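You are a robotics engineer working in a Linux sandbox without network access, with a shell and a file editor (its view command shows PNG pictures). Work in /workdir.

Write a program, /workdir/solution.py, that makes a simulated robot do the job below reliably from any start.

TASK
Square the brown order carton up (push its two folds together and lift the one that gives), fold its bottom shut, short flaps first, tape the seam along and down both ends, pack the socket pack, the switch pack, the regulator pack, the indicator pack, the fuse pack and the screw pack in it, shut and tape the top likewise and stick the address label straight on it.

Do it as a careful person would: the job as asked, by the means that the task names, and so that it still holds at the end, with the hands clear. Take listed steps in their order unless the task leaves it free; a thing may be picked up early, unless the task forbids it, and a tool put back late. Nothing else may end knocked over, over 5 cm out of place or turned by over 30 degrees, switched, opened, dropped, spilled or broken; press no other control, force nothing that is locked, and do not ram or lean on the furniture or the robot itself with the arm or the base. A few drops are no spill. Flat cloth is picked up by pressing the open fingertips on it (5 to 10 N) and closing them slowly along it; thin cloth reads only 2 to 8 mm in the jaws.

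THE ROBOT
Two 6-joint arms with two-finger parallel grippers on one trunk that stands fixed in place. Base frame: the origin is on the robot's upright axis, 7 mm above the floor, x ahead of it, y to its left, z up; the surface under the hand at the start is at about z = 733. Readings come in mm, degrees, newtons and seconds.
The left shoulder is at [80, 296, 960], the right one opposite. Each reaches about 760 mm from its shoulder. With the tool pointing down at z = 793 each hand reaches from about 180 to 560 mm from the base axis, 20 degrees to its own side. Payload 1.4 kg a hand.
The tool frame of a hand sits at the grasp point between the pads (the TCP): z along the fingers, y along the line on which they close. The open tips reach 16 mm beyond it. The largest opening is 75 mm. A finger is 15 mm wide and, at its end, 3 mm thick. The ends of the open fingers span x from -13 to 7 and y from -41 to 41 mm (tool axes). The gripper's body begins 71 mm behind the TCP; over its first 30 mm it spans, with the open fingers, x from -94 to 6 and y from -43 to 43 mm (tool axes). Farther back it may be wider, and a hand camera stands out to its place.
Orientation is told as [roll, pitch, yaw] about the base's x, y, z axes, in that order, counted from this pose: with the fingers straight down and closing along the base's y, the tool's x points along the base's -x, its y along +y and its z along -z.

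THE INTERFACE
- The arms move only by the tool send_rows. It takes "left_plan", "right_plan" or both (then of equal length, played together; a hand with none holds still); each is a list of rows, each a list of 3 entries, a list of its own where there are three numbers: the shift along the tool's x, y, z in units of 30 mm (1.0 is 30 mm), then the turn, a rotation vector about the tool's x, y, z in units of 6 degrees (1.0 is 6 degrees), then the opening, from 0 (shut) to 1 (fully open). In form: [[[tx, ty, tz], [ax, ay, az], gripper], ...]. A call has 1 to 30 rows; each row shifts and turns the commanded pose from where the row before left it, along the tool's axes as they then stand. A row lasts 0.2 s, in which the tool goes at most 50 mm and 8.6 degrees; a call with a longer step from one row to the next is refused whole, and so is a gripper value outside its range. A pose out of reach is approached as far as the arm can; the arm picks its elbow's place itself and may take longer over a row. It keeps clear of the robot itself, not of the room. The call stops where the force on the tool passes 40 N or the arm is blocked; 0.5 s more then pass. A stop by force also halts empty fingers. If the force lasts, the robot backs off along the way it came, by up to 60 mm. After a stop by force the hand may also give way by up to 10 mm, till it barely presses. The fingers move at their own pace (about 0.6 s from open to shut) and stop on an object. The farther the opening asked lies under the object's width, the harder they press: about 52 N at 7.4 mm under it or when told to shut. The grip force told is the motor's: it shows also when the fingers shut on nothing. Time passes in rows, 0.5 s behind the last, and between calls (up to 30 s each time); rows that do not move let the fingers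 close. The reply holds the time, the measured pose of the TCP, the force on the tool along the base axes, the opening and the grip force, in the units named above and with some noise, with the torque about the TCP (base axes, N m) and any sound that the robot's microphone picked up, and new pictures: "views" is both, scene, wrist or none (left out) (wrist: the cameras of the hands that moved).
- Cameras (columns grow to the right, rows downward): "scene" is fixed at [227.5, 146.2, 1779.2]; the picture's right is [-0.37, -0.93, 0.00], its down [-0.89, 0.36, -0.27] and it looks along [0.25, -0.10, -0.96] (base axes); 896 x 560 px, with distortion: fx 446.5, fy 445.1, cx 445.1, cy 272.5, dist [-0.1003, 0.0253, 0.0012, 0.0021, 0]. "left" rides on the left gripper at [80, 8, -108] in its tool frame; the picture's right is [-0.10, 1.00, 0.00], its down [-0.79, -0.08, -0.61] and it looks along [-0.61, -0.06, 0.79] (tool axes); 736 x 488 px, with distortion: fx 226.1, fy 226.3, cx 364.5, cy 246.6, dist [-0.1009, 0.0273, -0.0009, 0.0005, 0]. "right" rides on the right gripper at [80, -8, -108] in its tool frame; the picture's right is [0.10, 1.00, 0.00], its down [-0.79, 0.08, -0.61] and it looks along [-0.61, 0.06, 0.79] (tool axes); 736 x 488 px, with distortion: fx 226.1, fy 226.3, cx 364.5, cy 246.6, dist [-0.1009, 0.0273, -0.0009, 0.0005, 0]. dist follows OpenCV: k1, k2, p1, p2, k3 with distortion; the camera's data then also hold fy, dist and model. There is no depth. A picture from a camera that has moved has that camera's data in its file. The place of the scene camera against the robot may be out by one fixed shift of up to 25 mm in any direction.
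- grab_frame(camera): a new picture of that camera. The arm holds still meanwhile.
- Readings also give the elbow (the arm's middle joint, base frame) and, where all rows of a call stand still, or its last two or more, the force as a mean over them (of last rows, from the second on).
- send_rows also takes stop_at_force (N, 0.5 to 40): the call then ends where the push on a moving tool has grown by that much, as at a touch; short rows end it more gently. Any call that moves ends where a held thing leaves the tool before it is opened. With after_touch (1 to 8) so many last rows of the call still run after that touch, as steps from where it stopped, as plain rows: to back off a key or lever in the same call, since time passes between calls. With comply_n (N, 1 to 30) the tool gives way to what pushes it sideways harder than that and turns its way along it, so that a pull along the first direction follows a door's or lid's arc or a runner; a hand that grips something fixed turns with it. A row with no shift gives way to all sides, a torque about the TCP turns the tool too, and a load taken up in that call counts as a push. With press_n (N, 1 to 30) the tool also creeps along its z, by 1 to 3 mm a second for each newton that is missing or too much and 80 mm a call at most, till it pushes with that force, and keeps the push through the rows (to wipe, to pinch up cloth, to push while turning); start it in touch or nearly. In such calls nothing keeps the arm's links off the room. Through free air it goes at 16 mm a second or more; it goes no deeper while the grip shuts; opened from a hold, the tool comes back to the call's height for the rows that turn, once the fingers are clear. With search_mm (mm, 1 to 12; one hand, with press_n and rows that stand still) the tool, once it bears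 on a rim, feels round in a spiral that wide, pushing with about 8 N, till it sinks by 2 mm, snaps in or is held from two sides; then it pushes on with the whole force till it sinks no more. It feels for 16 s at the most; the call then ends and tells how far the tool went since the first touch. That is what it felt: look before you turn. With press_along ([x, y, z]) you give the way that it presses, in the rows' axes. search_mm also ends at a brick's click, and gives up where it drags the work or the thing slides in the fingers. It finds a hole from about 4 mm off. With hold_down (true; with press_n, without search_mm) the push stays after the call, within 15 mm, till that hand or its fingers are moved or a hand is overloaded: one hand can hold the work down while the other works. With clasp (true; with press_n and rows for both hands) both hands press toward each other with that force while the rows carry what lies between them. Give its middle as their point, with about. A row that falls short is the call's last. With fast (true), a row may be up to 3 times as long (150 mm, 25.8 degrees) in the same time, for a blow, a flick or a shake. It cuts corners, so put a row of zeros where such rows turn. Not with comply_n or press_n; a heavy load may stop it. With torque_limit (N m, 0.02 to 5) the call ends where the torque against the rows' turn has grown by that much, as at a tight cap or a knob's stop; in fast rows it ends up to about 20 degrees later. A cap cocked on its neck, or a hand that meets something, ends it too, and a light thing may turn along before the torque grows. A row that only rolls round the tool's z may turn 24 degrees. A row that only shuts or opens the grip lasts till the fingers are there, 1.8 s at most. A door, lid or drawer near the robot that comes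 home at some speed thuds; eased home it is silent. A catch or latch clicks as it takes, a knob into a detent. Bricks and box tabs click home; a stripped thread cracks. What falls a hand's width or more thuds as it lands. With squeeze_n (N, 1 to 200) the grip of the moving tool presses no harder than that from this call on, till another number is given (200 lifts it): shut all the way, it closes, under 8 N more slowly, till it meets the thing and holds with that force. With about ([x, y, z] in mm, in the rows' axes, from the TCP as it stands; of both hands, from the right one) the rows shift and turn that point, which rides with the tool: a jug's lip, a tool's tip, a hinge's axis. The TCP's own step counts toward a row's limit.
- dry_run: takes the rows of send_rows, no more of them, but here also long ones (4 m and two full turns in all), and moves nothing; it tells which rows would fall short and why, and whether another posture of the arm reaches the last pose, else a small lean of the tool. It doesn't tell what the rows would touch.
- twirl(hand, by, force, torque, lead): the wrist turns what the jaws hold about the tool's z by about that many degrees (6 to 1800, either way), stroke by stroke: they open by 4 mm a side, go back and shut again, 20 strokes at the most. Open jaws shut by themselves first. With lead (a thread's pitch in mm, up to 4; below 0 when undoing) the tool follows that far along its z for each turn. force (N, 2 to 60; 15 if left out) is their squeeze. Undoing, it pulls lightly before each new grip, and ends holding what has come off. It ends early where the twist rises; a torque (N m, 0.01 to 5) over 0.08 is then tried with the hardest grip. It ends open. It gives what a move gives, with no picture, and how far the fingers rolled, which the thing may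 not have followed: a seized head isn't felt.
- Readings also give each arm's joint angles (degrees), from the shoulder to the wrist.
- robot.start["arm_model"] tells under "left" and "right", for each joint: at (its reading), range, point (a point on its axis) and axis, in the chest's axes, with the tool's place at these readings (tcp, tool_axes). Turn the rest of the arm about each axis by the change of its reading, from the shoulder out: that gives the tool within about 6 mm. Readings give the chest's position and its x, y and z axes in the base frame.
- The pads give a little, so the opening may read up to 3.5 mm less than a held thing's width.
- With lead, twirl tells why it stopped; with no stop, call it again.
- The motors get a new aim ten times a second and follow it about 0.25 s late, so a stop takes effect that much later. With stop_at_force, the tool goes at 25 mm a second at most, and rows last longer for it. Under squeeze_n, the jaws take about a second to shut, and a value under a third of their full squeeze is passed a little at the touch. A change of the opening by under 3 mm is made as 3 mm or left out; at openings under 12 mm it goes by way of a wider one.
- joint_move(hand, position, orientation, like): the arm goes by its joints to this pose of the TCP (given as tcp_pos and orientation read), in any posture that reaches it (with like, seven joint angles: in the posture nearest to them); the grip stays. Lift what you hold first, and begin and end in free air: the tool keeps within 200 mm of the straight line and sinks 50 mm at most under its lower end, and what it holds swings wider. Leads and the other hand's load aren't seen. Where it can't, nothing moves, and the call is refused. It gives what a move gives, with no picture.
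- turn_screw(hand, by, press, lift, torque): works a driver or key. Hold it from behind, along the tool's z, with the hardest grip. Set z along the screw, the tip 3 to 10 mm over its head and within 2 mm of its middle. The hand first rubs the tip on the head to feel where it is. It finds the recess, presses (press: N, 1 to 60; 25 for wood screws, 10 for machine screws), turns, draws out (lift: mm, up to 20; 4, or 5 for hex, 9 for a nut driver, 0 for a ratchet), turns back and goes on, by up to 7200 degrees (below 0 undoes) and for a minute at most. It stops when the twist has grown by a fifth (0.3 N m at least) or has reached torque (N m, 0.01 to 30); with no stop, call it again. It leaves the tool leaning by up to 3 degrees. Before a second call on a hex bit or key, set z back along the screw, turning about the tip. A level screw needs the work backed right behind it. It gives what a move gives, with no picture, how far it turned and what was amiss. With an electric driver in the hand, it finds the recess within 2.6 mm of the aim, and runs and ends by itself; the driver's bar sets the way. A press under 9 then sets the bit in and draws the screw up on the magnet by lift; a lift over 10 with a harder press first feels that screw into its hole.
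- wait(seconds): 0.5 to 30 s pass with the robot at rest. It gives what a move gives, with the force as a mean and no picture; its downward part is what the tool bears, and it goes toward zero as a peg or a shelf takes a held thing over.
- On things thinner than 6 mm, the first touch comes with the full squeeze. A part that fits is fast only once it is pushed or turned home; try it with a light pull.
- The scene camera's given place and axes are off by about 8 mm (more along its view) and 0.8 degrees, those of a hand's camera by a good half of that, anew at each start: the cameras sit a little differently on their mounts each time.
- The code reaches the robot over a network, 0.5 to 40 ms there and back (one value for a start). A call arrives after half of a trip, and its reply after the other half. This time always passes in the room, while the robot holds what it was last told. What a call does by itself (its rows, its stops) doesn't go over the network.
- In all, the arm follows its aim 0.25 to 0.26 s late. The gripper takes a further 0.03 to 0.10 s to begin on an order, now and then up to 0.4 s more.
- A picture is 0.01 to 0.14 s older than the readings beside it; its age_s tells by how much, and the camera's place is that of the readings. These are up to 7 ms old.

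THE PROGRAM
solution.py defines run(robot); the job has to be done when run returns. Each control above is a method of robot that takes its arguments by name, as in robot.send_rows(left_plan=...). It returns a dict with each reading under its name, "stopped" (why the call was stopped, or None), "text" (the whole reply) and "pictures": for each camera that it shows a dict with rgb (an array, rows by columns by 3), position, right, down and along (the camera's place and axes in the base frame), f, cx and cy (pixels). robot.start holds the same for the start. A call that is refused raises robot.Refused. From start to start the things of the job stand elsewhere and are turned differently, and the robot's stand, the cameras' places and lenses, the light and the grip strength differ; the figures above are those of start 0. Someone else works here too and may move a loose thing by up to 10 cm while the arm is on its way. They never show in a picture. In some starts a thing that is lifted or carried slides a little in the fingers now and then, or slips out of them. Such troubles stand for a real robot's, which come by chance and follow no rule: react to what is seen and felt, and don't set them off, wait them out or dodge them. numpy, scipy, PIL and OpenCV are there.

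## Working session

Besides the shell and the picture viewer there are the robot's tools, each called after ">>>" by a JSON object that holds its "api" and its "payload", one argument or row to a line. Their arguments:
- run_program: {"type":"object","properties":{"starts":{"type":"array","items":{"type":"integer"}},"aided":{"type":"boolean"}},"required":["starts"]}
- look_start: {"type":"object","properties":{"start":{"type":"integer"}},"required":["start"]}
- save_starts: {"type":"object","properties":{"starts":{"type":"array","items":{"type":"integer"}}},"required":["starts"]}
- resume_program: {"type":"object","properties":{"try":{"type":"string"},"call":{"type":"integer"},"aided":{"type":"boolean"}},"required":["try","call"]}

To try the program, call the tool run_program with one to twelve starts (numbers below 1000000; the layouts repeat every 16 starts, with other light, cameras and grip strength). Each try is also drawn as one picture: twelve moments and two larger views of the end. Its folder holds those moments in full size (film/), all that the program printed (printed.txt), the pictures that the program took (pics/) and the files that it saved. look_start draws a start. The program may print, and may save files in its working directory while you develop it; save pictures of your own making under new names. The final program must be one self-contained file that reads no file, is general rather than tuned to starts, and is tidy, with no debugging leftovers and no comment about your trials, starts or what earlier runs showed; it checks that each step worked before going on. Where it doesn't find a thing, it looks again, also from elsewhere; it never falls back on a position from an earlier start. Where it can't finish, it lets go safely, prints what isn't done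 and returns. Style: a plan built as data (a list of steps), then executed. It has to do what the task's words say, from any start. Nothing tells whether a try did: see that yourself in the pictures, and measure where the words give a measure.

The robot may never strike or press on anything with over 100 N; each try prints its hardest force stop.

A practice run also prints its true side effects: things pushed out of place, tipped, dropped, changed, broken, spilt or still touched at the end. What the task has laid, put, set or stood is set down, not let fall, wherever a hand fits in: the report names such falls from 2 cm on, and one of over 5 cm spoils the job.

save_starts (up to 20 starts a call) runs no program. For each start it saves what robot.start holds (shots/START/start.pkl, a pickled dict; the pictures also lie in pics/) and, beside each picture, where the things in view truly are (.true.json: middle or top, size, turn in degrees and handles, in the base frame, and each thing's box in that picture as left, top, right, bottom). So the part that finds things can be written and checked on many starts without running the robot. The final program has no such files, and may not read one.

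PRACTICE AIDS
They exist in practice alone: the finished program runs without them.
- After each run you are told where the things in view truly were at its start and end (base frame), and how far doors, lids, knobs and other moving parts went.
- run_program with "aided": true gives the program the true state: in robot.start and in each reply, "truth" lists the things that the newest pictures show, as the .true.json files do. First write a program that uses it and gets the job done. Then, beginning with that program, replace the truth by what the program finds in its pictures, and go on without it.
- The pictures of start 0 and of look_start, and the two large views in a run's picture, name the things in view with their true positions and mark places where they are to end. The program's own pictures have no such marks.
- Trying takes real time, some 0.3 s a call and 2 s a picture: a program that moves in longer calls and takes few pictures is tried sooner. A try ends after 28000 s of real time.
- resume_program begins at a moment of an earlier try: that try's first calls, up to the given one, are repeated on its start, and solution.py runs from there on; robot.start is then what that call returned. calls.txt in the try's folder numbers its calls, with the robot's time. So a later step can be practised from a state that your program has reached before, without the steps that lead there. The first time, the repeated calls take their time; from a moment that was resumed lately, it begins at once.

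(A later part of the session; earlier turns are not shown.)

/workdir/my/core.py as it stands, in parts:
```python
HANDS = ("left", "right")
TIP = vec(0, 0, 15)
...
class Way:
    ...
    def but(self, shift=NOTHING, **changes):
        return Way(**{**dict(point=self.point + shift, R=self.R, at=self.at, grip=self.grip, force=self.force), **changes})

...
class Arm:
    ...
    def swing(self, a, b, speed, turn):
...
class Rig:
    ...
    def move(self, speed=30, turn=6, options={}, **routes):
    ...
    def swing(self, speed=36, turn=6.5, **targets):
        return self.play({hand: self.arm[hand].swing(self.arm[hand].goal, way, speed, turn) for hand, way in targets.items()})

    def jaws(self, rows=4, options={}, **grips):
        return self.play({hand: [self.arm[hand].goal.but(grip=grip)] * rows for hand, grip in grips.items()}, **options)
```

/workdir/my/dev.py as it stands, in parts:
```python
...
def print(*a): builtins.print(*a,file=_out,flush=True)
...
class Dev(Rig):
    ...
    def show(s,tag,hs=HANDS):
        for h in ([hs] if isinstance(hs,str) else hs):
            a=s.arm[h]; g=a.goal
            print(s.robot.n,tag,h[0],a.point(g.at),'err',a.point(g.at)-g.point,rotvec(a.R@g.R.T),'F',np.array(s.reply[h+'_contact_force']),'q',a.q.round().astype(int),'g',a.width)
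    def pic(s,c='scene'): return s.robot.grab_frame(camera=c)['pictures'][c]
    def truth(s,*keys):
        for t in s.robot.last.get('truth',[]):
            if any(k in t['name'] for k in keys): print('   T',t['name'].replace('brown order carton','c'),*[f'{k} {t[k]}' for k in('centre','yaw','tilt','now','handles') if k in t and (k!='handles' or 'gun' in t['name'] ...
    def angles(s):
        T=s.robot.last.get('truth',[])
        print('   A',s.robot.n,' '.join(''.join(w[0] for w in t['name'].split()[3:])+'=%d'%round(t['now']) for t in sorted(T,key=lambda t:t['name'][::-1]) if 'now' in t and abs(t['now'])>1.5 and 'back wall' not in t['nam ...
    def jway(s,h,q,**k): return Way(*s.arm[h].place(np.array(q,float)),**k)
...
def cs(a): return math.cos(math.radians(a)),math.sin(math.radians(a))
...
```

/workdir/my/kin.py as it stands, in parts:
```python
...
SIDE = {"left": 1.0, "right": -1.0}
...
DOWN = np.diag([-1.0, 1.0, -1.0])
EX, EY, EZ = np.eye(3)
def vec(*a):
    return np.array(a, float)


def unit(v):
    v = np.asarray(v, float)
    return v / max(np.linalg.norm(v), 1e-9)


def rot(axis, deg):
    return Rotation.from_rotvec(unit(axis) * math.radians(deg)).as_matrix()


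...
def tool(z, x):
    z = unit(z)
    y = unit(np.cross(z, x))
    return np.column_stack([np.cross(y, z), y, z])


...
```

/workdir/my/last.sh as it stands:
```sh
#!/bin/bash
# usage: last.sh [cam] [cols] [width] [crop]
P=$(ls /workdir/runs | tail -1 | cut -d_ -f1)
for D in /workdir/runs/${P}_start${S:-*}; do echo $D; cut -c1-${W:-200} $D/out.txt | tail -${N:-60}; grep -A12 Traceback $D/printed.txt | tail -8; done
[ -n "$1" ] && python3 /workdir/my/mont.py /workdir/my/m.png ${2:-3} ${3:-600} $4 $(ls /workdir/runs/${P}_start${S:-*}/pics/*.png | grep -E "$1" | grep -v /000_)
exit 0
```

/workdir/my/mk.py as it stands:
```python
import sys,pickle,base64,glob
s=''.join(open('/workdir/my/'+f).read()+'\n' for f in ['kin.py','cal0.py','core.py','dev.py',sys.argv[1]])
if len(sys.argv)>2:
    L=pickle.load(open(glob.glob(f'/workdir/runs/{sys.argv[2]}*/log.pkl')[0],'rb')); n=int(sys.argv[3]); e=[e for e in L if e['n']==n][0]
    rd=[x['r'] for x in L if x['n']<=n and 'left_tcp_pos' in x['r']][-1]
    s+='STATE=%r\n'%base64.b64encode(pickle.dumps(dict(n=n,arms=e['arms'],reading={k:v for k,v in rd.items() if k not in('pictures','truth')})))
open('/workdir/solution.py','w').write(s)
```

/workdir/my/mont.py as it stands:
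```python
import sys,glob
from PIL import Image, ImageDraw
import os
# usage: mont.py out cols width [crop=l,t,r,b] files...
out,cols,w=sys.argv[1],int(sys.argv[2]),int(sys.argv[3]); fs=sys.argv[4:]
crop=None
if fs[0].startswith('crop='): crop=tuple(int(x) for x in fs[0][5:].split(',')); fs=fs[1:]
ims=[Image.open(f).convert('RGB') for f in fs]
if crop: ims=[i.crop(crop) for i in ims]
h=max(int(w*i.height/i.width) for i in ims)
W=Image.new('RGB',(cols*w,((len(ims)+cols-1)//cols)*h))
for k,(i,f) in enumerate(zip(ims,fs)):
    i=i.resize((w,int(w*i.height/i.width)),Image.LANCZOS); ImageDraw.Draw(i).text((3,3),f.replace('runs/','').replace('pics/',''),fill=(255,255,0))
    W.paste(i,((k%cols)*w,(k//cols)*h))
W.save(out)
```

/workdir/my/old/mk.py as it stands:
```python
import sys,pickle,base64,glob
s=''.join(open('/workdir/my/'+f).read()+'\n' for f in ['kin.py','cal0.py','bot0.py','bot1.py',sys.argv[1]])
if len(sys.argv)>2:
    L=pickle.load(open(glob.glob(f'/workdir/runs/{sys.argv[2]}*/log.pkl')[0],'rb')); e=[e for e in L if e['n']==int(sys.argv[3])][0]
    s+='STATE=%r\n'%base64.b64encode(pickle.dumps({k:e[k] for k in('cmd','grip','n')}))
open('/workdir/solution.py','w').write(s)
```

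>>> {"api": "resume_program", "payload": {
  "try": "019_start10",
  "call": 29,
  "aided": true
}}

```text
start 10: the program ran to its end; ended at 62 s after 17 calls; force stops 0; side effects: none; picture: runs/028_start10/film.png
truly, at the start (base frame, mm): brown order carton middle [489.0, 69.0, 736.0], turned -88.0 degrees; socket pack middle [602.0, 272.0, 756.0], turned 158.0 degrees; brown order carton inside top [442.0, 67.0, 813.0], turned -88.0 degrees; switch pack middle [410.0, 289.0, 756.0], turned -162.0 degrees; regulator pack middle [705.0, 265.0, 755.0], turned -99.0 degrees; indicator pack middle [496.0, 355.0, 748.0], turned 168.0 degrees; fuse pack middle [696.0, 123.0, 750.0], turned -18.0 degrees; screw pack middle [704.0, 338.0, 749.0], turned 59.0 degrees; address label middle [525.0, -463.0, 810.0], turned -125.0 degrees; brown order carton back bottom flap middle [404.0, -84.0, 745.0], turned to 0.0 degrees (shut 90.0, open 0.0); brown order carton front bottom flap middle [397.0, 65.0, 736.0], turned to 0.0 degrees (shut 90.0, open 0.0); brown order carton right bottom flap middle [409.0, -119.0, 739.0], turned to -0.0 degrees (shut 90.0, open 0.0); brown order carton left bottom flap middle [400.0, 101.0, 743.0], turned to 0.0 degrees (shut 90.0, open 0.0); brown order carton back wall middle [495.0, -81.0, 745.0], turned to 178.0 degrees (shut 90.0, open 0.0); brown order carton left wall middle [487.0, 104.0, 743.0], turned to 2.0 degrees (shut 90.0, open 0.0); brown order carton back top flap middle [586.0, -77.0, 745.0], turned to 0.0 degrees (shut 90.0, open 0.0)
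truly, at the end (base frame, mm): brown order carton middle [357.0, 1.0, 863.0], turned -91.0 degrees; socket pack middle [602.0, 272.0, 756.0], turned 158.0 degrees; brown order carton inside top [433.0, -1.0, 911.0], turned -91.0 degrees; switch pack middle [410.0, 289.0, 756.0], turned -162.0 degrees; regulator pack middle [705.0, 265.0, 755.0], turned -99.0 degrees; indicator pack middle [496.0, 355.0, 748.0], turned 168.0 degrees; fuse pack middle [696.0, 123.0, 750.0], turned -18.0 degrees; screw pack middle [704.0, 338.0, 749.0], turned 59.0 degrees; address label middle [525.0, -463.0, 810.0], turned -125.0 degrees; brown order carton right wall middle [431.0, -111.0, 863.0], turned to 91.3 degrees (shut 90.0, open 0.0); brown order carton left wall middle [436.0, 113.0, 863.0], turned to 91.3 degrees (shut 90.0, open 0.0); brown order carton left top flap middle [436.0, 113.0, 776.0], turned to -0.0 degrees (shut 90.0, open 0.0); brown order carton right top flap middle [431.0, -111.0, 776.0], turned to -0.0 degrees (shut 90.0, open 0.0); brown order carton right bottom flap middle [431.0, -111.0, 951.0], turned to -0.0 degrees (shut 90.0, open 0.0); brown order carton left bottom flap middle [436.0, 113.0, 951.0], turned to -0.0 degrees (shut 90.0, open 0.0); brown order carton back wall middle [510.0, 1.0, 863.0], turned to 88.7 degrees (shut 90.0, open 0.0)
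truly, parts that move: brown order carton back bottom flap turns from 90 (shut) to 0 (open) degrees: 0 at the start, 0 to 0 on the way, -0 at the end; brown order carton front bottom flap turns from 90 (shut) to 0 (open) degrees: 0 at the start, 0 to 0 on the way, 0 at the end; brown order carton right bottom flap turns from 90 (shut) to 0 (open) degrees: -0 at the start, -0 to -0 on the way, -0 at the end; brown order carton left bottom flap turns from 90 (shut) to 0 (open) degrees: 0 at the start, 0 to 0 on the way, -0 at the end; brown order carton back wall turns from 90 (shut) to 0 (open) degrees: 178 at the start, 88 to 178 on the way, 88.7 at the end; brown order carton left wall turns from 90 (shut) to 0 (open) degrees: 2 at the start, 2 to 92 on the way, 91.3 at the end; brown order carton back top flap turns from 90 (shut) to 0 (open) degrees: 0 at the start, 0 to 0 on the way, -0 at the end; brown order carton right wall turns from 90 (shut) to 0 (open) degrees: 84.4 at the start, 84 to 92 on the way, 91.3 at the end
```

```bash
cd /workdir/my; ./last.sh
```

```text
/workdir/runs/028_start10
34 clasp l [491.7 147.9 814.7] err [-0.3 -0.4  2.2] [ 0.  -0.7  0.4] F [0.4 2.6 2.2] q [ -4  68 104 -73  11  90] g 52.8
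34 clasp r [506.3 -78.8 815.2] err [ 2.3 -0.5  2.7] [ 0.3 -0.4 -0.2] F [-0.1 -4.4  2.1] q [  4  75  86 -61  13  90] g 52.6
   A 35 lw=90 rw=90 [([495.0, 35.0, 749.0], -87.0, 1)]
   A 36 lw=90 rw=90 [([475.0, 33.0, 769.0], -92.0, 11)]
   A 37 lw=90 rw=90 [([453.0, 29.0, 791.0], -91.0, 21)]
   A 38 lw=91 rw=91 [([424.0, 23.0, 820.0], -91.0, 36)]
   A 39 lw=91 rw=91 [([399.0, 17.0, 845.0], -91.0, 51)]
   A 40 lw=92 rw=92 [([372.0, 10.0, 870.0], -91.0, 71)]
   A 41 lw=92 rw=92 [([352.0, 1.0, 879.0], -92.0, 91)]
41 turned l [430.1 114.  879.4] err [ 0.1  0.5 -1.1] [ 0.3 -0.1 -0.2] F [-1.2  6.1  0. ] q [  0  49 105  38  13  89] g 52.8
41 turned r [ 426.9 -113.4  877.6] err [-3.1  0.1 -2.9] [-0.7  0.6  0.6] F [-0.2 -6.4 -0.2] q [ 0 51 99 44 11 87] g 52.6
   A 43 lw=92 rw=92 [([355.0, 1.0, 864.0], -91.0, 90)]
   A 46 lw=91 rw=91 [([357.0, 1.0, 863.0], -91.0, 90)]
```

```bash
cd /workdir/my; cat >> dev.py <<'E'
def box(b,z=734):
    b.pic(); T=b.robot.T; l,r=[vec(*T['brown order carton %s wall'%s]['centre']) for s in HANDS]
    seen=[t['name'] for t in b.robot.last['truth']]
    if not all('brown order carton %s wall'%s in seen for s in HANDS): print('  walls unseen')
    U=unit((l-r)*vec(1,1,0)); return (l+r)/2*vec(1,1,0)+z*EZ,np.column_stack([np.cross(U,EZ),U,EZ])
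E
cat > e15.py <<'E'
def main(b):
    O,B=box(b); V,U,_=B.T; W=lambda *a:O+B@vec(*a)
    S=lambda u,z,beta=58:{h:Way(W(0,SIDE[h]*u,z),tool(-SIDE[h]*U*cs(beta)[0]-EZ*cs(beta)[1]+.15*V,SIDE[h]*U),(5,0,15),0) for h in HANDS}
    b.move(**{h:b.arm[h].goal.but(SIDE[h]*50*U+120*EZ) for h in HANDS})
    b.swing(**S(170,250)); b.show('S')
    b.move(10,**S(130,230)); b.angles()
    for u,z in((100,225),(75,205),(68,181),(75,260),(75,170),(75,260),(80,155),(80,260),(80,140),(80,260)):
        b.move(10,**S(u,z)); b.pic(); print(u,z); b.angles()
        if z<145: b.show('deep')
E
python3 mk.py e15.py 028 46
```

```text
(no output)
```

>>> {"api": "resume_program", "payload": {
  "try": "028_start10",
  "call": 46,
  "aided": true
}}

```text
start 10: the program ran to its end; ended at 96 s after 25 calls; force stops 0; side effects: do carton left bottom is still touched; do carton right bottom is still touched; picture: runs/029_start10/film.png
truly, at the start (base frame, mm): brown order carton middle [489.0, 69.0, 736.0], turned -88.0 degrees; socket pack middle [602.0, 272.0, 756.0], turned 158.0 degrees; brown order carton inside top [442.0, 67.0, 813.0], turned -88.0 degrees; switch pack middle [410.0, 289.0, 756.0], turned -162.0 degrees; regulator pack middle [705.0, 265.0, 755.0], turned -99.0 degrees; indicator pack middle [496.0, 355.0, 748.0], turned 168.0 degrees; fuse pack middle [696.0, 123.0, 750.0], turned -18.0 degrees; screw pack middle [704.0, 338.0, 749.0], turned 59.0 degrees; address label middle [525.0, -463.0, 810.0], turned -125.0 degrees; brown order carton back bottom flap middle [404.0, -84.0, 745.0], turned to 0.0 degrees (shut 90.0, open 0.0); brown order carton front bottom flap middle [397.0, 65.0, 736.0], turned to 0.0 degrees (shut 90.0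, open 0.0); brown order carton right bottom flap middle [409.0, -119.0, 739.0], turned to -0.0 degrees (shut 90.0, open 0.0); brown order carton left bottom flap middle [400.0, 101.0, 743.0], turned to 0.0 degrees (shut 90.0, open 0.0); brown order carton back wall middle [495.0, -81.0, 745.0], turned to 178.0 degrees (shut 90.0, open 0.0); brown order carton left wall middle [487.0, 104.0, 743.0], turned to 2.0 degrees (shut 90.0, open 0.0); brown order carton back top flap middle [586.0, -77.0, 745.0], turned to 0.0 degrees (shut 90.0, open 0.0)
truly, at the end (base frame, mm): brown order carton middle [351.0, 43.0, 946.0], turned -99.0 degrees; socket pack middle [602.0, 272.0, 756.0], turned 158.0 degrees; brown order carton inside top [427.0, 25.0, 992.0], turned -99.0 degrees; switch pack middle [410.0, 289.0, 756.0], turned -162.0 degrees; regulator pack middle [705.0, 265.0, 755.0], turned -99.0 degrees; indicator pack middle [496.0, 355.0, 748.0], turned 168.0 degrees; fuse pack middle [696.0, 123.0, 750.0], turned -18.0 degrees; screw pack middle [704.0, 338.0, 749.0], turned 59.0 degrees; address label middle [525.0, -463.0, 810.0], turned -125.0 degrees; brown order carton right bottom flap middle [405.0, -103.0, 1015.0], turned to -8.8 degrees (shut 90.0, open 0.0); brown order carton left bottom flap middle [444.0, 126.0, 1046.0], turned to -8.0 degrees (shut 90.0, open 0.0); brown order carton left wall middle [443.0, 132.0, 959.0], turned to 83.7 degrees (shut 90.0, open 0.0); brown order carton right wall middle [408.0, -86.0, 929.0], turned to 83.7 degrees (shut 90.0, open 0.0); brown order carton front bottom flap middle [349.0, 31.0, 1037.0], turned to -1.2 degrees (shut 90.0, open 0.0); brown order carton back bottom flap middle [499.0, -9.0, 1033.0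], turned to -0.0 degrees (shut 90.0, open 0.0); brown order carton back wall middle [500.0, 3.0, 942.0], turned to 96.3 degrees (shut 90.0, open 0.0)
truly, parts that move: brown order carton back bottom flap turns from 90 (shut) to 0 (open) degrees: 0 at the start, 0 to 0 on the way, -0 at the end; brown order carton front bottom flap turns from 90 (shut) to 0 (open) degrees: 0 at the start, -1.2 to 0.1 on the way, -1.2 at the end; brown order carton right bottom flap turns from 90 (shut) to 0 (open) degrees: -0 at the start, -8.8 to 22.7 on the way, -8.8 at the end; brown order carton left bottom flap turns from 90 (shut) to 0 (open) degrees: 0 at the start, -12.7 to 22.3 on the way, -8 at the end; brown order carton back wall turns from 90 (shut) to 0 (open) degrees: 178 at the start, 88 to 178 on the way, 96.3 at the end; brown order carton left wall turns from 90 (shut) to 0 (open) degrees: 2 at the start, 2 to 92 on the way, 83.7 at the end; brown order carton back top flap turns from 90 (shut) to 0 (open) degrees: 0 at the start, 0 to 0 on the way, -0 at the end; brown order carton right wall turns from 90 (shut) to 0 (open) degrees: 84.4 at the start, 82.3 to 92 on the way, 83.7 at the end
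```

```bash
cd /workdir/my; ./last.sh
```

```text
/workdir/runs/029_start10
  !limit left [-13.  46.  86.  98.  20.  49.] [431. 193. 982.]
  !limit right [-12.  49.  80. 103.  18.  48.] [ 429. -193.  982.]
  !limit left [-11.  45.  86.  96.  21.  45.] [424. 205. 982.]
  !limit right [-11.  48.  81. 101.  19.  44.] [ 422. -204.  982.]
50 S l [435.  169.4 980.2] err [-2.3 -1.5 -3.8] [-0.2  0.7 -0.2] F [1.2 0.3 0.2] q [ 13  13  88  62  61 -77] g 0.0
50 S r [ 427.6 -170.4  980.3] err [-2.1 -1.5 -3.7] [-0.   1.   0.2] F [3.3 0.2 0.5] q [ 12  16  86  66  61 -78] g 0.0
   A 51 lw=91 rw=91 [([357.0, 1.0, 863.0], -91.0, 90)]
100 225
   A 53 lw=91 rw=91 lbf=11 rbf=11 [([357.0, 2.0, 863.0], -91.0, 90)]
75 205
   A 55 lw=91 rw=91 lbf=18 rbf=18 [([357.0, 2.0, 863.0], -91.0, 90)]
68 181
   A 57 lw=91 rw=91 lbf=22 rbf=23 [([357.0, 2.0, 863.0], -91.0, 90)]
75 260
   A 59 lw=87 rw=87 lbf=8 rbf=7 [([354.0, -9.0, 863.0], -92.0, 90)]
75 170
   A 61 lw=82 rw=82 lbf=-4 rbf=10 [([354.0, 15.0, 863.0], -95.0, 90)]
75 260
   A 63 lw=83 rw=83 rbf=5 [([346.0, 16.0, 863.0], -96.0, 90)]
80 155
   A 65 lw=83 rw=83 lbf=-13 rbf=12 [([355.0, 14.0, 863.0], -96.0, 90)]
80 260
   A 67 lw=83 rw=83 lbf=-9 rbf=-3 [([344.0, 26.0, 933.0], -97.0, 91)]
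80 140
   A 69 lw=83 rw=83 lbf=-2 [([363.0, 30.0, 863.0], -96.0, 91)]
69 deep l [436.9  74.7 878.5] err [ 1.6 -6.3  4.5] [-1.4 -0.9 -0.9] F [ 2.2 -1.9  1.5] q [ 26  21 103  31  65 -63] g 0.0
69 deep r [465.  -48.2 945.5] err [33.2 30.7 71.5] [  8.4 -10.7   1.4] F [-0.7  0.1 18.7] q [ 26  20  96  32  63 -63] g 0.0
80 260
   A 71 lw=84 rw=84 lbf=-8 rbf=-9 [([351.0, 43.0, 946.0], -99.0, 91)]
```

```bash
cd /workdir; ls runs/029_start10/film; python3 my/mont.py my/m.png 3 500 $(ls runs/029_start10/film/*.png | sed -n '6,11p'); python3 - <<'E'
import pickle
L=pickle.load(open('/workdir/runs/029_start10/log.pkl','rb'))
for e in L:
    r=e['r']
    if 'left_contact_force' in r: print(e['n'],r['left_contact_force'],r['right_contact_force'],(e['arms']['left']['p']+e['arms']['left']['R']@[5,0,15]).round())
E
```

```text
00_41s.png
01_54s.png
02_60s.png
03_62s.png
04_71s.png
05_76s.png
06_77s.png
07_82s.png
08_84s.png
09_90s.png
10_93s.png
11_96s.png
48 [-1.9, -1.2, -0.2] [3.4, -1.4, -1.7] [431. 144. 863.]
49 [-0.5, 0.0, 0.0] [3.6, 0.0, 1.1] [439. 195. 967.]
50 [1.2, 0.3, 0.2] [3.3, 0.2, 0.5] [414. 174. 963.]
51 [0.1, -0.4, 0.6] [-0.7, -0.8, -0.3] [435. 169. 980.]
52 [-0.3, 3.4, 0.5] [-1.7, -3.9, -0.5] [436. 130. 964.]
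54 [-0.2, 8.3, 2.2] [0.3, -7.8, 3.3] [439. 117. 958.]
56 [-0.8, 11.8, 5.7] [-0.3, -12.9, 6.5] [439. 118. 936.]
58 [-2.4, 0.7, -1.8] [0.7, 0.1, 0.6] [445. 122. 921.]
60 [0.8, -1.2, 3.8] [1.4, 3.1, 11.0] [438.  85. 992.]
62 [-1.8, 0.6, -1.3] [-2.5, -0.6, -1.0] [444.  66. 920.]
64 [1.0, -3.2, 2.1] [0.4, 3.5, 14.5] [434.  75. 993.]
66 [-0.9, -1.9, -1.0] [-2.7, -0.2, -1.2] [445.  70. 905.]
68 [2.2, -1.9, 1.5] [-0.7, 0.1, 18.7] [433.  75. 989.]
70 [-2.4, -1.4, -1.5] [-4.2, 0.1, -2.4] [437.  75. 879.]
```

View /workdir/my/m.png

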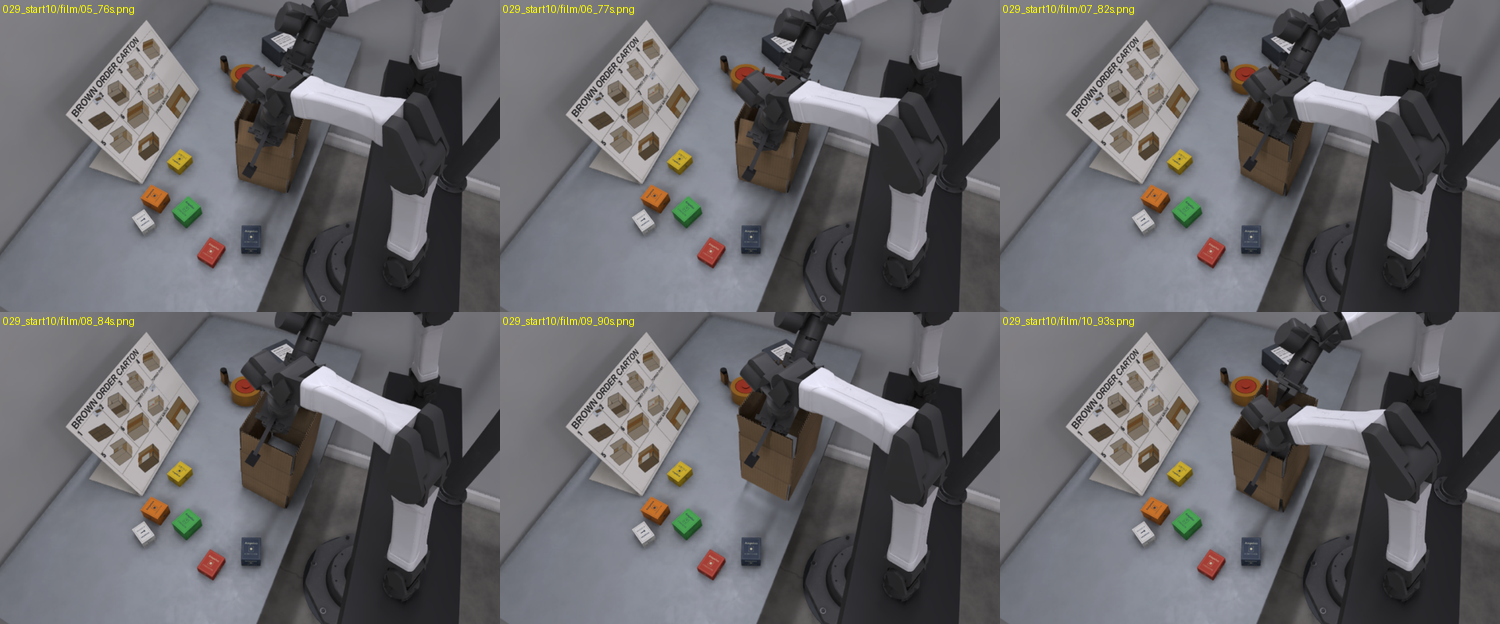

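```bash
cd /workdir/my; cat > e15.py <<'E'
def main(b):
    O,B=box(b); V,U,_=B.T; W=lambda *a:O+B@vec(*a)
    def S(a,f=0,off=0,r=62):
        c,s=cs(a); cb,sb=cs(32+.2*a); out={}
        for h in HANDS:
            u=SIDE[h]*U; n=u*c+EZ*s
            out[h]=Way(O+111.75*u+178*EZ+r*(EZ*c-u*s)+(5+off)*n,tool(-u*cb-EZ*sb+.15*V,u),TIP,0,-f*n)
        return out
    b.move(**{h:b.arm[h].goal.but(SIDE[h]*50*U+100*EZ) for h in HANDS})
    b.swing(**S(0,0,50)); b.show('S')
    b.move(10,**S(0)); b.angles()
    for a,f,r in((15,3,62),(30,3.5,62),(50,3.5,62),(70,3.5,62),(90,3.5,62),(70,0,62),(50,0,62),(30,0,62),(60,2,62),(90,3.5,62),(110,4,58),(130,4,55),(145,4,55),(110,0,55),(80,0,55),(50,0,55)):
        b.move(10,**S(a,f,0,r)); print(a,f); b.angles()
        if a in(30,90,145): b.show(a,'left')
    b.robot.wait(seconds=20); b.pic(); b.angles()
E
python3 mk.py e15.py 028 46
```

```text
(no output)
```

>>> {"api": "resume_program", "payload": {
  "try": "028_start10",
  "call": 46,
  "aided": true
}}

```text
start 10: the program ran to its end; ended at 113 s after 23 calls; force stops 0; side effects: none; picture: runs/030_start10/film.png
truly, at the start (base frame, mm): brown order carton middle [489.0, 69.0, 736.0], turned -88.0 degrees; socket pack middle [602.0, 272.0, 756.0], turned 158.0 degrees; brown order carton inside top [442.0, 67.0, 813.0], turned -88.0 degrees; switch pack middle [410.0, 289.0, 756.0], turned -162.0 degrees; regulator pack middle [705.0, 265.0, 755.0], turned -99.0 degrees; indicator pack middle [496.0, 355.0, 748.0], turned 168.0 degrees; fuse pack middle [696.0, 123.0, 750.0], turned -18.0 degrees; screw pack middle [704.0, 338.0, 749.0], turned 59.0 degrees; address label middle [525.0, -463.0, 810.0], turned -125.0 degrees; brown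 order carton back bottom flap middle [404.0, -84.0, 745.0], turned to 0.0 degrees (shut 90.0, open 0.0); brown order carton front bottom flap middle [397.0, 65.0, 736.0], turned to 0.0 degrees (shut 90.0, open 0.0); brown order carton right bottom flap middle [409.0, -119.0, 739.0], turned to -0.0 degrees (shut 90.0, open 0.0); brown order carton left bottom flap middle [400.0, 101.0, 743.0], turned to 0.0 degrees (shut 90.0, open 0.0); brown order carton back wall middle [495.0, -81.0, 745.0], turned to 178.0 degrees (shut 90.0, open 0.0); brown order carton left wall middle [487.0, 104.0, 743.0], turned to 2.0 degrees (shut 90.0, open 0.0); brown order carton back top flap middle [586.0, -77.0, 745.0], turned to 0.0 degrees (shut 90.0, open 0.0)
truly, at the end (base frame, mm): brown order carton middle [359.0, 2.0, 863.0], turned -91.0 degrees; socket pack middle [602.0, 272.0, 756.0], turned 158.0 degrees; switch pack middle [410.0, 289.0, 756.0], turned -162.0 degrees; regulator pack middle [705.0, 265.0, 755.0], turned -99.0 degrees; indicator pack middle [496.0, 355.0, 748.0], turned 168.0 degrees; fuse pack middle [696.0, 123.0, 750.0], turned -18.0 degrees; screw pack middle [704.0, 338.0, 749.0], turned 59.0 degrees; address label middle [525.0, -463.0, 810.0], turned -125.0 degrees; brown order carton left bottom flap middle [436.0, 76.0, 920.0], turned to 79.2 degrees (shut 90.0, open 0.0); brown order carton right bottom flap middle [435.0, -73.0, 920.0], turned to 79.5 degrees (shut 90.0, open 0.0); brown order carton left wall middle [437.0, 113.0, 863.0], turned to 89.9 degrees (shut 90.0, open 0.0); brown order carton right wall middle [434.0, -110.0, 863.0], turned to 89.9 degrees (shut 90.0, open 0.0); brown order carton front bottom flap middle [359.0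, 2.0, 955.0], turned to 0.1 degrees (shut 90.0, open 0.0); brown order carton back bottom flap middle [512.0, 1.0, 955.0], turned to -0.0 degrees (shut 90.0, open 0.0); brown order carton back wall middle [512.0, 1.0, 863.0], turned to 90.1 degrees (shut 90.0, open 0.0); brown order carton left top flap middle [437.0, 113.0, 776.0], turned to -0.0 degrees (shut 90.0, open 0.0)
truly, parts that move: brown order carton back bottom flap turns from 90 (shut) to 0 (open) degrees: 0 at the start, 0 to 0 on the way, -0 at the end; brown order carton front bottom flap turns from 90 (shut) to 0 (open) degrees: 0 at the start, 0 to 0.1 on the way, 0.1 at the end; brown order carton right bottom flap turns from 90 (shut) to 0 (open) degrees: -0 at the start, -0 to 150 on the way, 79.5 at the end; brown order carton left bottom flap turns from 90 (shut) to 0 (open) degrees: 0 at the start, 0 to 149.2 on the way, 79.2 at the end; brown order carton back wall turns from 90 (shut) to 0 (open) degrees: 178 at the start, 88.7 to 178 on the way, 90.1 at the end; brown order carton left wall turns from 90 (shut) to 0 (open) degrees: 2 at the start, 2 to 91.3 on the way, 89.9 at the end; brown order carton back top flap turns from 90 (shut) to 0 (open) degrees: 0 at the start, 0 to 0 on the way, 0 at the end; brown order carton right wall turns from 90 (shut) to 0 (open) degrees: 91.3 at the start, 89.9 to 91.3 on the way, 89.9 at the end
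```

```bash
cd /workdir/my; ./last.sh
```

```text
/workdir/runs/030_start10
  !limit left [-13.  48.  87.  94.  20.  49.] [431. 193. 962.]
  !limit right [-12.  51.  81. 100.  18.  48.] [ 429. -193.  962.]
  !limit left [-12.  47.  88.  92.  20.  45.] [426. 207. 963.]
  !limit right [-11.  50.  83.  97.  18.  44.] [ 423. -207.  963.]
50 S l [436.5 167.1 972.3] err [-0.7 -0.6 -1.7] [-0.   0.2 -0.1] F [3.6 1.6 0.6] q [  1  12 102  51  33 -90] g 0.0
50 S r [ 429.3 -165.2  973.4] err [-0.4  0.5 -0.6] [ 0.1  0.5 -0.2] F [ 2.9 -1.1  0.5] q [  2  12 103  49  33 -87] g 0.0
   A 51 lw=91 rw=91 rbf=2 [([357.0, 2.0, 863.0], -91.0, 90)]
15 3
   A 52 lw=91 rw=91 lbf=15 rbf=15 [([357.0, 2.0, 863.0], -91.0, 90)]
30 3.5
   A 53 lw=91 rw=91 lbf=29 rbf=28 [([357.0, 2.0, 863.0], -91.0, 90)]
53 30 l [437.2  88.5 965. ] err [ 1.8  2.5 -3.2] [0.3 0.2 0.3] F [1.1 4.2 0.8] q [ 16  11 103  35  45 -68] g 0.0
50 3.5
   A 54 lw=91 rw=91 lbf=48 rbf=48 [([357.0, 2.0, 863.0], -91.0, 90)]
70 3.5
   A 55 lw=91 rw=91 lbf=73 rbf=73 [([357.0, 2.0, 863.0], -91.0, 90)]
90 3.5
   A 56 lw=91 rw=91 lbf=96 rbf=96 [([357.0, 2.0, 863.0], -91.0, 90)]
56 90 l [435.8  56.  914.7] err [ 1.2  5.3 -2.3] [ 1.2 -0.2  0.7] F [-1.2  0.6  2.1] q [ 26  18 101  33  61 -60] g 0.0
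70 0
   A 57 lw=91 rw=91 lbf=74 rbf=72 [([357.0, 2.0, 863.0], -91.0, 90)]
50 0
   A 58 lw=91 rw=91 lbf=53 rbf=53 [([357.0, 2.0, 863.0], -91.0, 90)]
30 0
   A 59 lw=91 rw=91 lbf=48 rbf=48 [([357.0, 2.0, 863.0], -91.0, 90)]
59 30 l [436.   85.5 965.5] err [ 0.6 -0.5 -2.7] [ 0.4 -0.1 -0. ] F [ 1.7 -1.2  0.7] q [ 17  11 103  35  45 -68] g 0.0
60 2
   A 60 lw=90 rw=90 lbf=65 rbf=63 [([359.0, 2.0, 863.0], -91.0, 90)]
90 3.5
   A 61 lw=90 rw=90 lbf=98 rbf=97 [([359.0, 2.0, 863.0], -91.0, 90)]
61 90 l [430.5  52.9 912.7] err [-4.2  2.2 -4.3] [ 0.8  0.9 -0.2] F [-1.9  0.2  3.2] q [ 27  18 101  33  60 -60] g 0.0
110 4
   A 62 lw=90 rw=90 lbf=122 rbf=118 [([359.0, 2.0, 863.0], -91.0, 90)]
130 4
   A 63 lw=90 rw=90 lbf=142 rbf=142 [([358.0, 2.0, 863.0], -91.0, 90)]
145 4
   A 64 lw=90 rw=90 lbf=149 rbf=150 [([359.0, 2.0, 863.0], -91.0, 90)]
64 145 l [429.4  77.5 868. ] err [-5.8  0.4 -1.8] [-0.1  1.1 -0. ] F [ 0.  -4.   4.6] q [ 27  22 102  34  69 -62] g 0.0
110 0
   A 65 lw=90 rw=90 lbf=110 rbf=112 [([359.0, 2.0, 863.0], -91.0, 90)]
80 0
   A 66 lw=90 rw=90 lbf=85 rbf=86 [([359.0, 2.0, 863.0], -91.0, 90)]
50 0
   A 67 lw=90 rw=90 lbf=79 rbf=80 [([359.0, 2.0, 863.0], -91.0, 90)]
   A 69 lw=90 rw=90 lbf=79 rbf=80 [([359.0, 2.0, 863.0], -91.0, 90)]
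```

```bash
cd /workdir/my; grep -l gun e*.py; cat $(grep -l gun e*.py | tail -1); python3 - <<'E'
import json,glob
for f in glob.glob('/workdir/shots/10/pics/*scene*.true.json')+glob.glob('/workdir/shots/1/pics/*scene*.true.json'):
    J=json.load(open(f)); J=J if isinstance(J,list) else J.get('things',J)
    for t in J:
        if 'gun' in t['name'] or 'tape' in t['name'] or 'label' in t['name']: print(t)
E
grep -l 'gun' /workdir/runs/*/solution.py | head -3; for r in 005 006 007 008; do ls /workdir/runs/${r}_*/pics/*.png | wc -l; done; grep -n 'gun' /workdir/runs/00[5-9]*/out.txt | cut -c1-220 | head
```

```text
e3.py
def main(b):
    b.setcal(10)
    b.go(joint=True,left=fk('left',[0,0,90,60,90,0]),right=fk('right',[0,10,90,60,90,0]))
    b.pic('right')
    g=b.T['red tape gun']; print(g)
    H=np.array(g['handles'][0]); R=rot(EZ,g['yaw'])@DOWN
    b.to(joint=True,left=view('left',[640,100,1060],[860,80,930])); b.pic('left')
    b.to(joint=True,left=view('left',[400,150,1000],[390,-150,1000]))
    for gr in (1,0):
      for z,x in [([0,0,-1],[-1,0,0]),([0,0,-1],[0,-1,0]),([.5,1,-.3],[0,0,-1])]:
        z=unit(z); b.to(joint=True,right=(vec(360,-150,1000)+z*50,tool(z,x),gr)); b.show('g','right'); b.pic('left','grip')
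    b.to(joint=True,right=view('right',[690,-300,950],[700,-300,760])+(1,)); b.pic('right','gun')
    b.to(joint=True,right=view('right',[580,-300,1000],[580,-300,760])); b.pic('right','gun')
    b.to(joint=True,right=(H+[0,0,90],R,1))
    b.to(v=20,right=(H+[30,0,-5],R,.8)); b.show('at','right')
    b.jaws(right=0); b.show('shut','right'); b.pic('right'); b.truth('gun')
    b.to(v=20,right=(H+[0,0,80],rot(EY,-15)@R)); b.show('up','right'); b.truth('gun')
    b.to(v=20,right=([330,-230,960],R))
    for p,z,x in [([400,-100,1000],[.5,1,0],[-1,0,0]),([400,-100,1000],[.6,1,0],[-1,0,1]),([380,-150,950],[0,0,-1],[-1,0,0]),([420,-230,930],[0,0,-1],[-.3,-1,0])]:
        P=solve('right',lambda p1,R1:np.r_[p1-p,rotvec(R1@tool(z,x).T)*3])[0]
        b.to(joint=True,v=25,w=6,right=P); b.show('g','right')
        p,R=b.at('right'); N=p-R[:,0]*170
        b.to(joint=True,left=view('left',N+[-40,210,20],N))
        b.pic('left','gun'); b.truth('gun')
        b.to(joint=True,left=view('left',[400,250,1000],[390,-150,1000]))
{'name': 'address label', 'centre': [525.0, -463.0, 810.0], 'size': [76.0, 114.0, 0.0], 'yaw': -125.0, 'tilt': 0, 'foot_top_z': [809.0, 810.0], 'box': [485, 57, 548, 99]}
{'name': 'address label', 'centre': [605.0, -518.0, 818.0], 'size': [76.0, 114.0, 0.0], 'yaw': -98.0, 'tilt': 0, 'foot_top_z': [818.0, 819.0], 'box': [532, 51, 581, 85]}
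/workdir/runs/005_start10/solution.py
/workdir/runs/006_start10/solution.py
/workdir/runs/007_start10/solution.py
19
23
18
9
/workdir/runs/005_start10/out.txt:1:{'name': 'red tape gun', 'centre': [588.0, -283.0, 763.0], 'size': [307.0, 125.0, 58.0], 'yaw': 2.0, 'tilt': 0, 'foot_top_z': [734.0, 792.0], 'handles': [[495.0, -304.0, 763.0]]}
/workdir/runs/005_start10/out.txt:24:   T red tape gun centre [588.0, -282.0, 764.0] yaw 2.0 tilt 0 foot_top_z [734.0, 793.0] handles [[495.0, -301.0, 764.0]]
/workdir/runs/005_start10/out.txt:30:   T red tape gun centre [580.0, -282.0, 856.0] yaw 2.0 tilt 5 foot_top_z [814.0, 898.0] handles [[487.0, -302.0, 864.0]]
/workdir/runs/006_start10/out.txt:1:{'name': 'red tape gun', 'centre': [588.0, -283.0, 763.0], 'size': [307.0, 125.0, 58.0], 'yaw': 2.0, 'tilt': 0, 'foot_top_z': [734.0, 792.0], 'handles': [[495.0, -304.0, 763.0]]}
/workdir/runs/006_start10/out.txt:28:   T red tape gun centre [591.0, -278.0, 764.0] yaw 2.0 tilt 0 foot_top_z [734.0, 793.0] handles [[498.0, -299.0, 764.0]]
/workdir/runs/006_start10/out.txt:30:   T red tape gun centre [538.0, -281.0, 840.0] yaw 2.0 tilt 11 foot_top_z [782.0, 898.0] handles [[447.0, -302.0, 823.0]]
/workdir/runs/006_start10/out.txt:36:   T red tape gun centre [358.0, -175.0, 952.0] yaw 0.0 tilt 3 foot_top_z [916.0, 988.0] handles [[265.0, -192.0, 956.0]]
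/workdir/runs/006_start10/out.txt:38:   T red tape gun centre [356.0, -175.0, 902.0] yaw 0.0 tilt 2 foot_top_z [869.0, 934.0] handles [[262.0, -192.0, 903.0]]
/workdir/runs/006_start10/out.txt:40:   T red tape gun centre [472.0, -202.0, 914.0] yaw 0.0 tilt 2 foot_top_z [880.0, 948.0] handles [[378.0, -219.0, 917.0]]
/workdir/runs/006_start10/out.txt:42:   T red tape gun centre [436.0, -252.0, 910.0] yaw 73.0 tilt 2 foot_top_z [875.0, 944.0] handles [[426.0, -346.0, 912.0]]
```

```bash
cd /workdir; ls runs/006_start10/pics/*.png | tail -12 | xargs -n1 basename | tr '\n' ' '; python3 my/mont.py my/m.png 3 540 $(ls runs/006_start10/pics/*.png | tail -7 | sed '3d')
```

```text
026_left.png 029_left.png 031_left.png 036_right.png 042_left.png 044_left.png 047_left.png 049_left.png 052_left.png 054_left.png 059_left.png 063_left.png 
```

View /workdir/my/m.png

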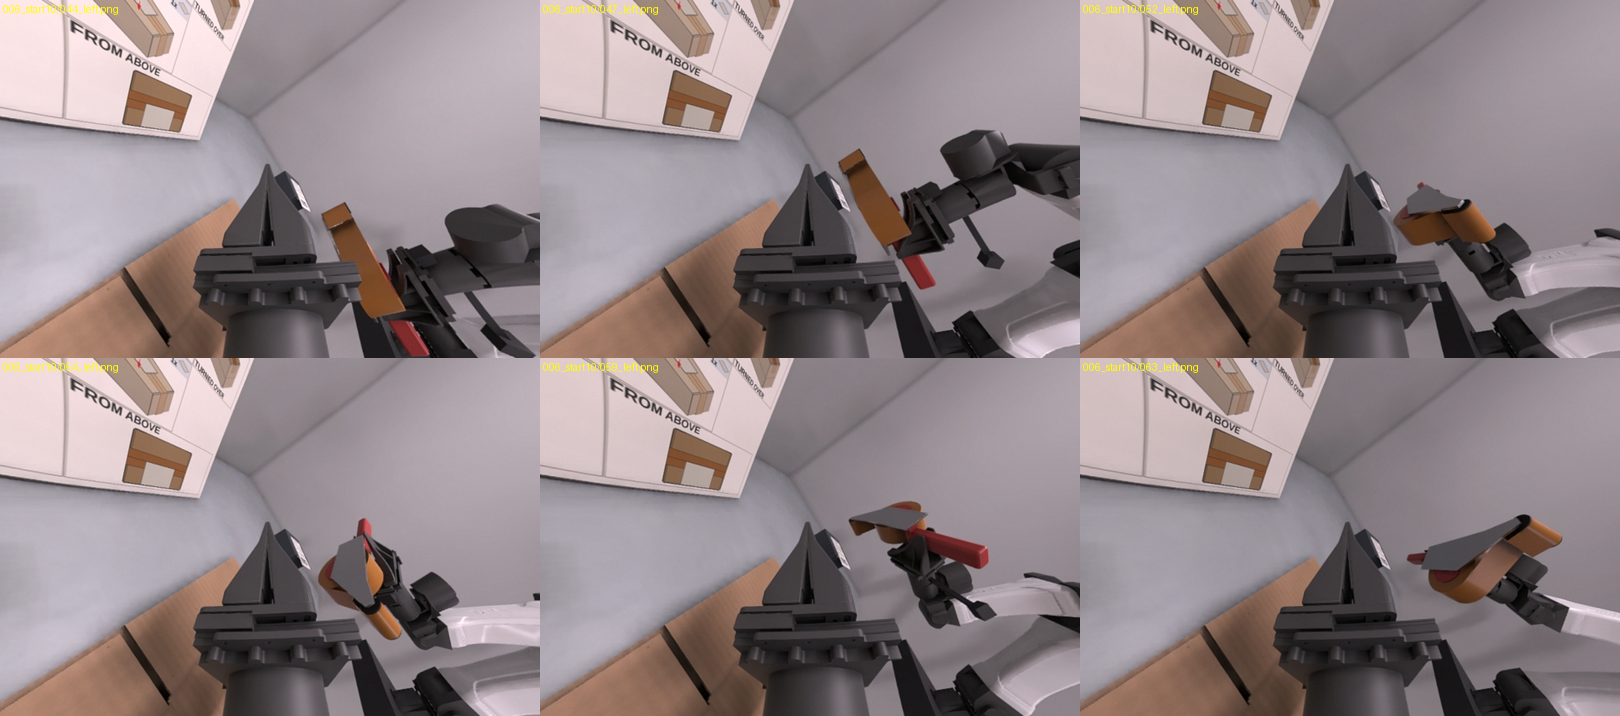

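```bash
cd /workdir/my; cat > e16.py <<'E'
def main(b):
    O,B=box(b); V,U,_=B.T; W=lambda *a:O+B@vec(*a)
    def S(a,f=0,off=0,r=62,up=0):
        c,s=cs(a); out={}
        for h in HANDS:
            v=-SIDE[h]*V; n=v*c+EZ*s; cb,sb=cs(35+.2*a if h=='left' else 62-.1*a); ca,sa=cs(40+.3*a if h=='left' else 25+.3*a)
            e=V*ca-SIDE[h]*U*sa
            out[h]=Way(O+76.75*v+(181.5+up)*EZ+r*(EZ*c-v*s)+(5+off+(h=='right')*max(0,27-a)*.3)*n+SIDE[h]*U*55*s,tool(e*cb-EZ*sb,-e),TIP,0,-f*n)
        return out
    b.move(**{h:b.arm[h].goal.but(SIDE[h]*50*U+50*EZ) for h in HANDS})
    b.swing(**S(0,0,15,up=35)); b.show('S')
    b.move(10,**S(0,0,15)); b.move(10,**S(0)); b.angles()
    for a,f in((15,1.5),(30,2.7),(50,3.7),(70,4),(90,4.5),(95,6),(70,0),(30,0)):
        b.move(10,**S(a,f)); print(a,f); b.angles()
        if a in(50,90): b.show(a)
    b.move(**{h:b.arm[h].goal.but(SIDE[h]*50*U+40*EZ) for h in HANDS})
    O,B=box(b); V,U,_=B.T; b.angles()
    Hd=lambda z,g,f,u=70:Way(W(0,u,185+z),tool(-U*cs(50)[0]-EZ*cs(50)[1],U),(5,0,15),g,-f*EZ)
    b.swing(left=Hd(80,1,0),right=b.jway('right',[0,10,90,60,90,0]))
    for z,g,f in((40,1,0),(25,.8,4),(10,.6,7),(0,.4,11)):
        b.move(8,left=Hd(z,g,f)); b.angles()
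    b.show('hold','left'); b.pic('left'); b.pic()
    H=vec(495,-304,763); R=rot(EZ,2)@DOWN
    b.swing(right=Way(H+[30,0,90],R,grip=.8)); b.move(20,right=Way(H+[30,0,-5],R)); b.jaws(right=0); b.pic('right'); b.truth('gun')
    b.arm['right'].load=(4.5,vec(-85,15,0))
    b.move(10,right=Way(H+[0,0,80],rot(EY,-10)@R)); b.show('up','right'); b.pic('right'); b.truth('gun')
E
python3 mk.py e16.py 030 69
```

```text
(no output)
```

>>> {"api": "resume_program", "payload": {
  "try": "030_start10",
  "call": 69,
  "aided": true
}}

```text
start 10: the simulator could not run this start; take another
```

```bash
cd /workdir/my; ./last.sh 'left|right' 3 540
```

```text
/workdir/runs/031_start10Traceback (most recent call last):
  File "/workdir/my/mont.py", line 7, in <module>
    if fs[0].startswith('crop='): crop=tuple(int(x) for x in fs[0][5:].split(',')); fs=fs[1:]
       ~~^^^
IndexError: list index out of range
```

View /workdir/my/m.png

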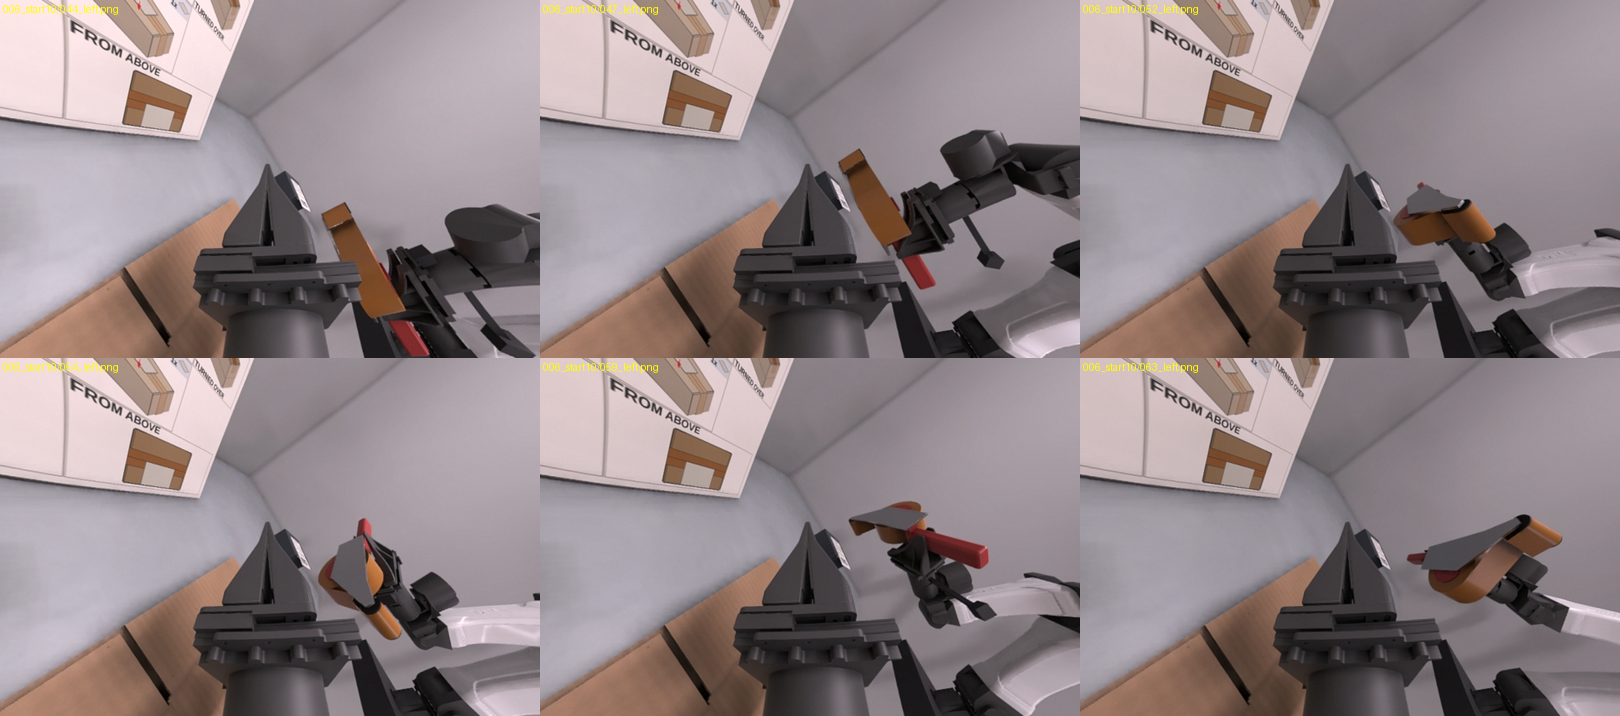

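```bash
cd /workdir/runs; ls -la 031*; tail -3 030*/calls.txt; df -h /workdir | tail -1; du -sh /workdir/runs
```

```text
total 40
drwxr-xr-x  4 agent agent  4096 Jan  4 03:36 .
drwxr-xr-x 38 agent agent  4096 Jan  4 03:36 ..
drwxr-xr-x  2 agent agent  4096 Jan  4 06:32 .link
-rw-r--r--  1 agent agent     0 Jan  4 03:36 out.txt
drwxr-xr-x  2 agent agent  4096 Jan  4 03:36 pics
-rw-r--r--  1 agent agent     0 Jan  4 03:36 printed.txt
-rw-r--r--  1 agent agent 22725 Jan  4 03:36 solution.py
67 92.3 s send_rows
68 112.8 s wait
69 112.8 s grab_frame
/dev/vda        252G  2.2G   80G   3% /
689M	/workdir/runs
```

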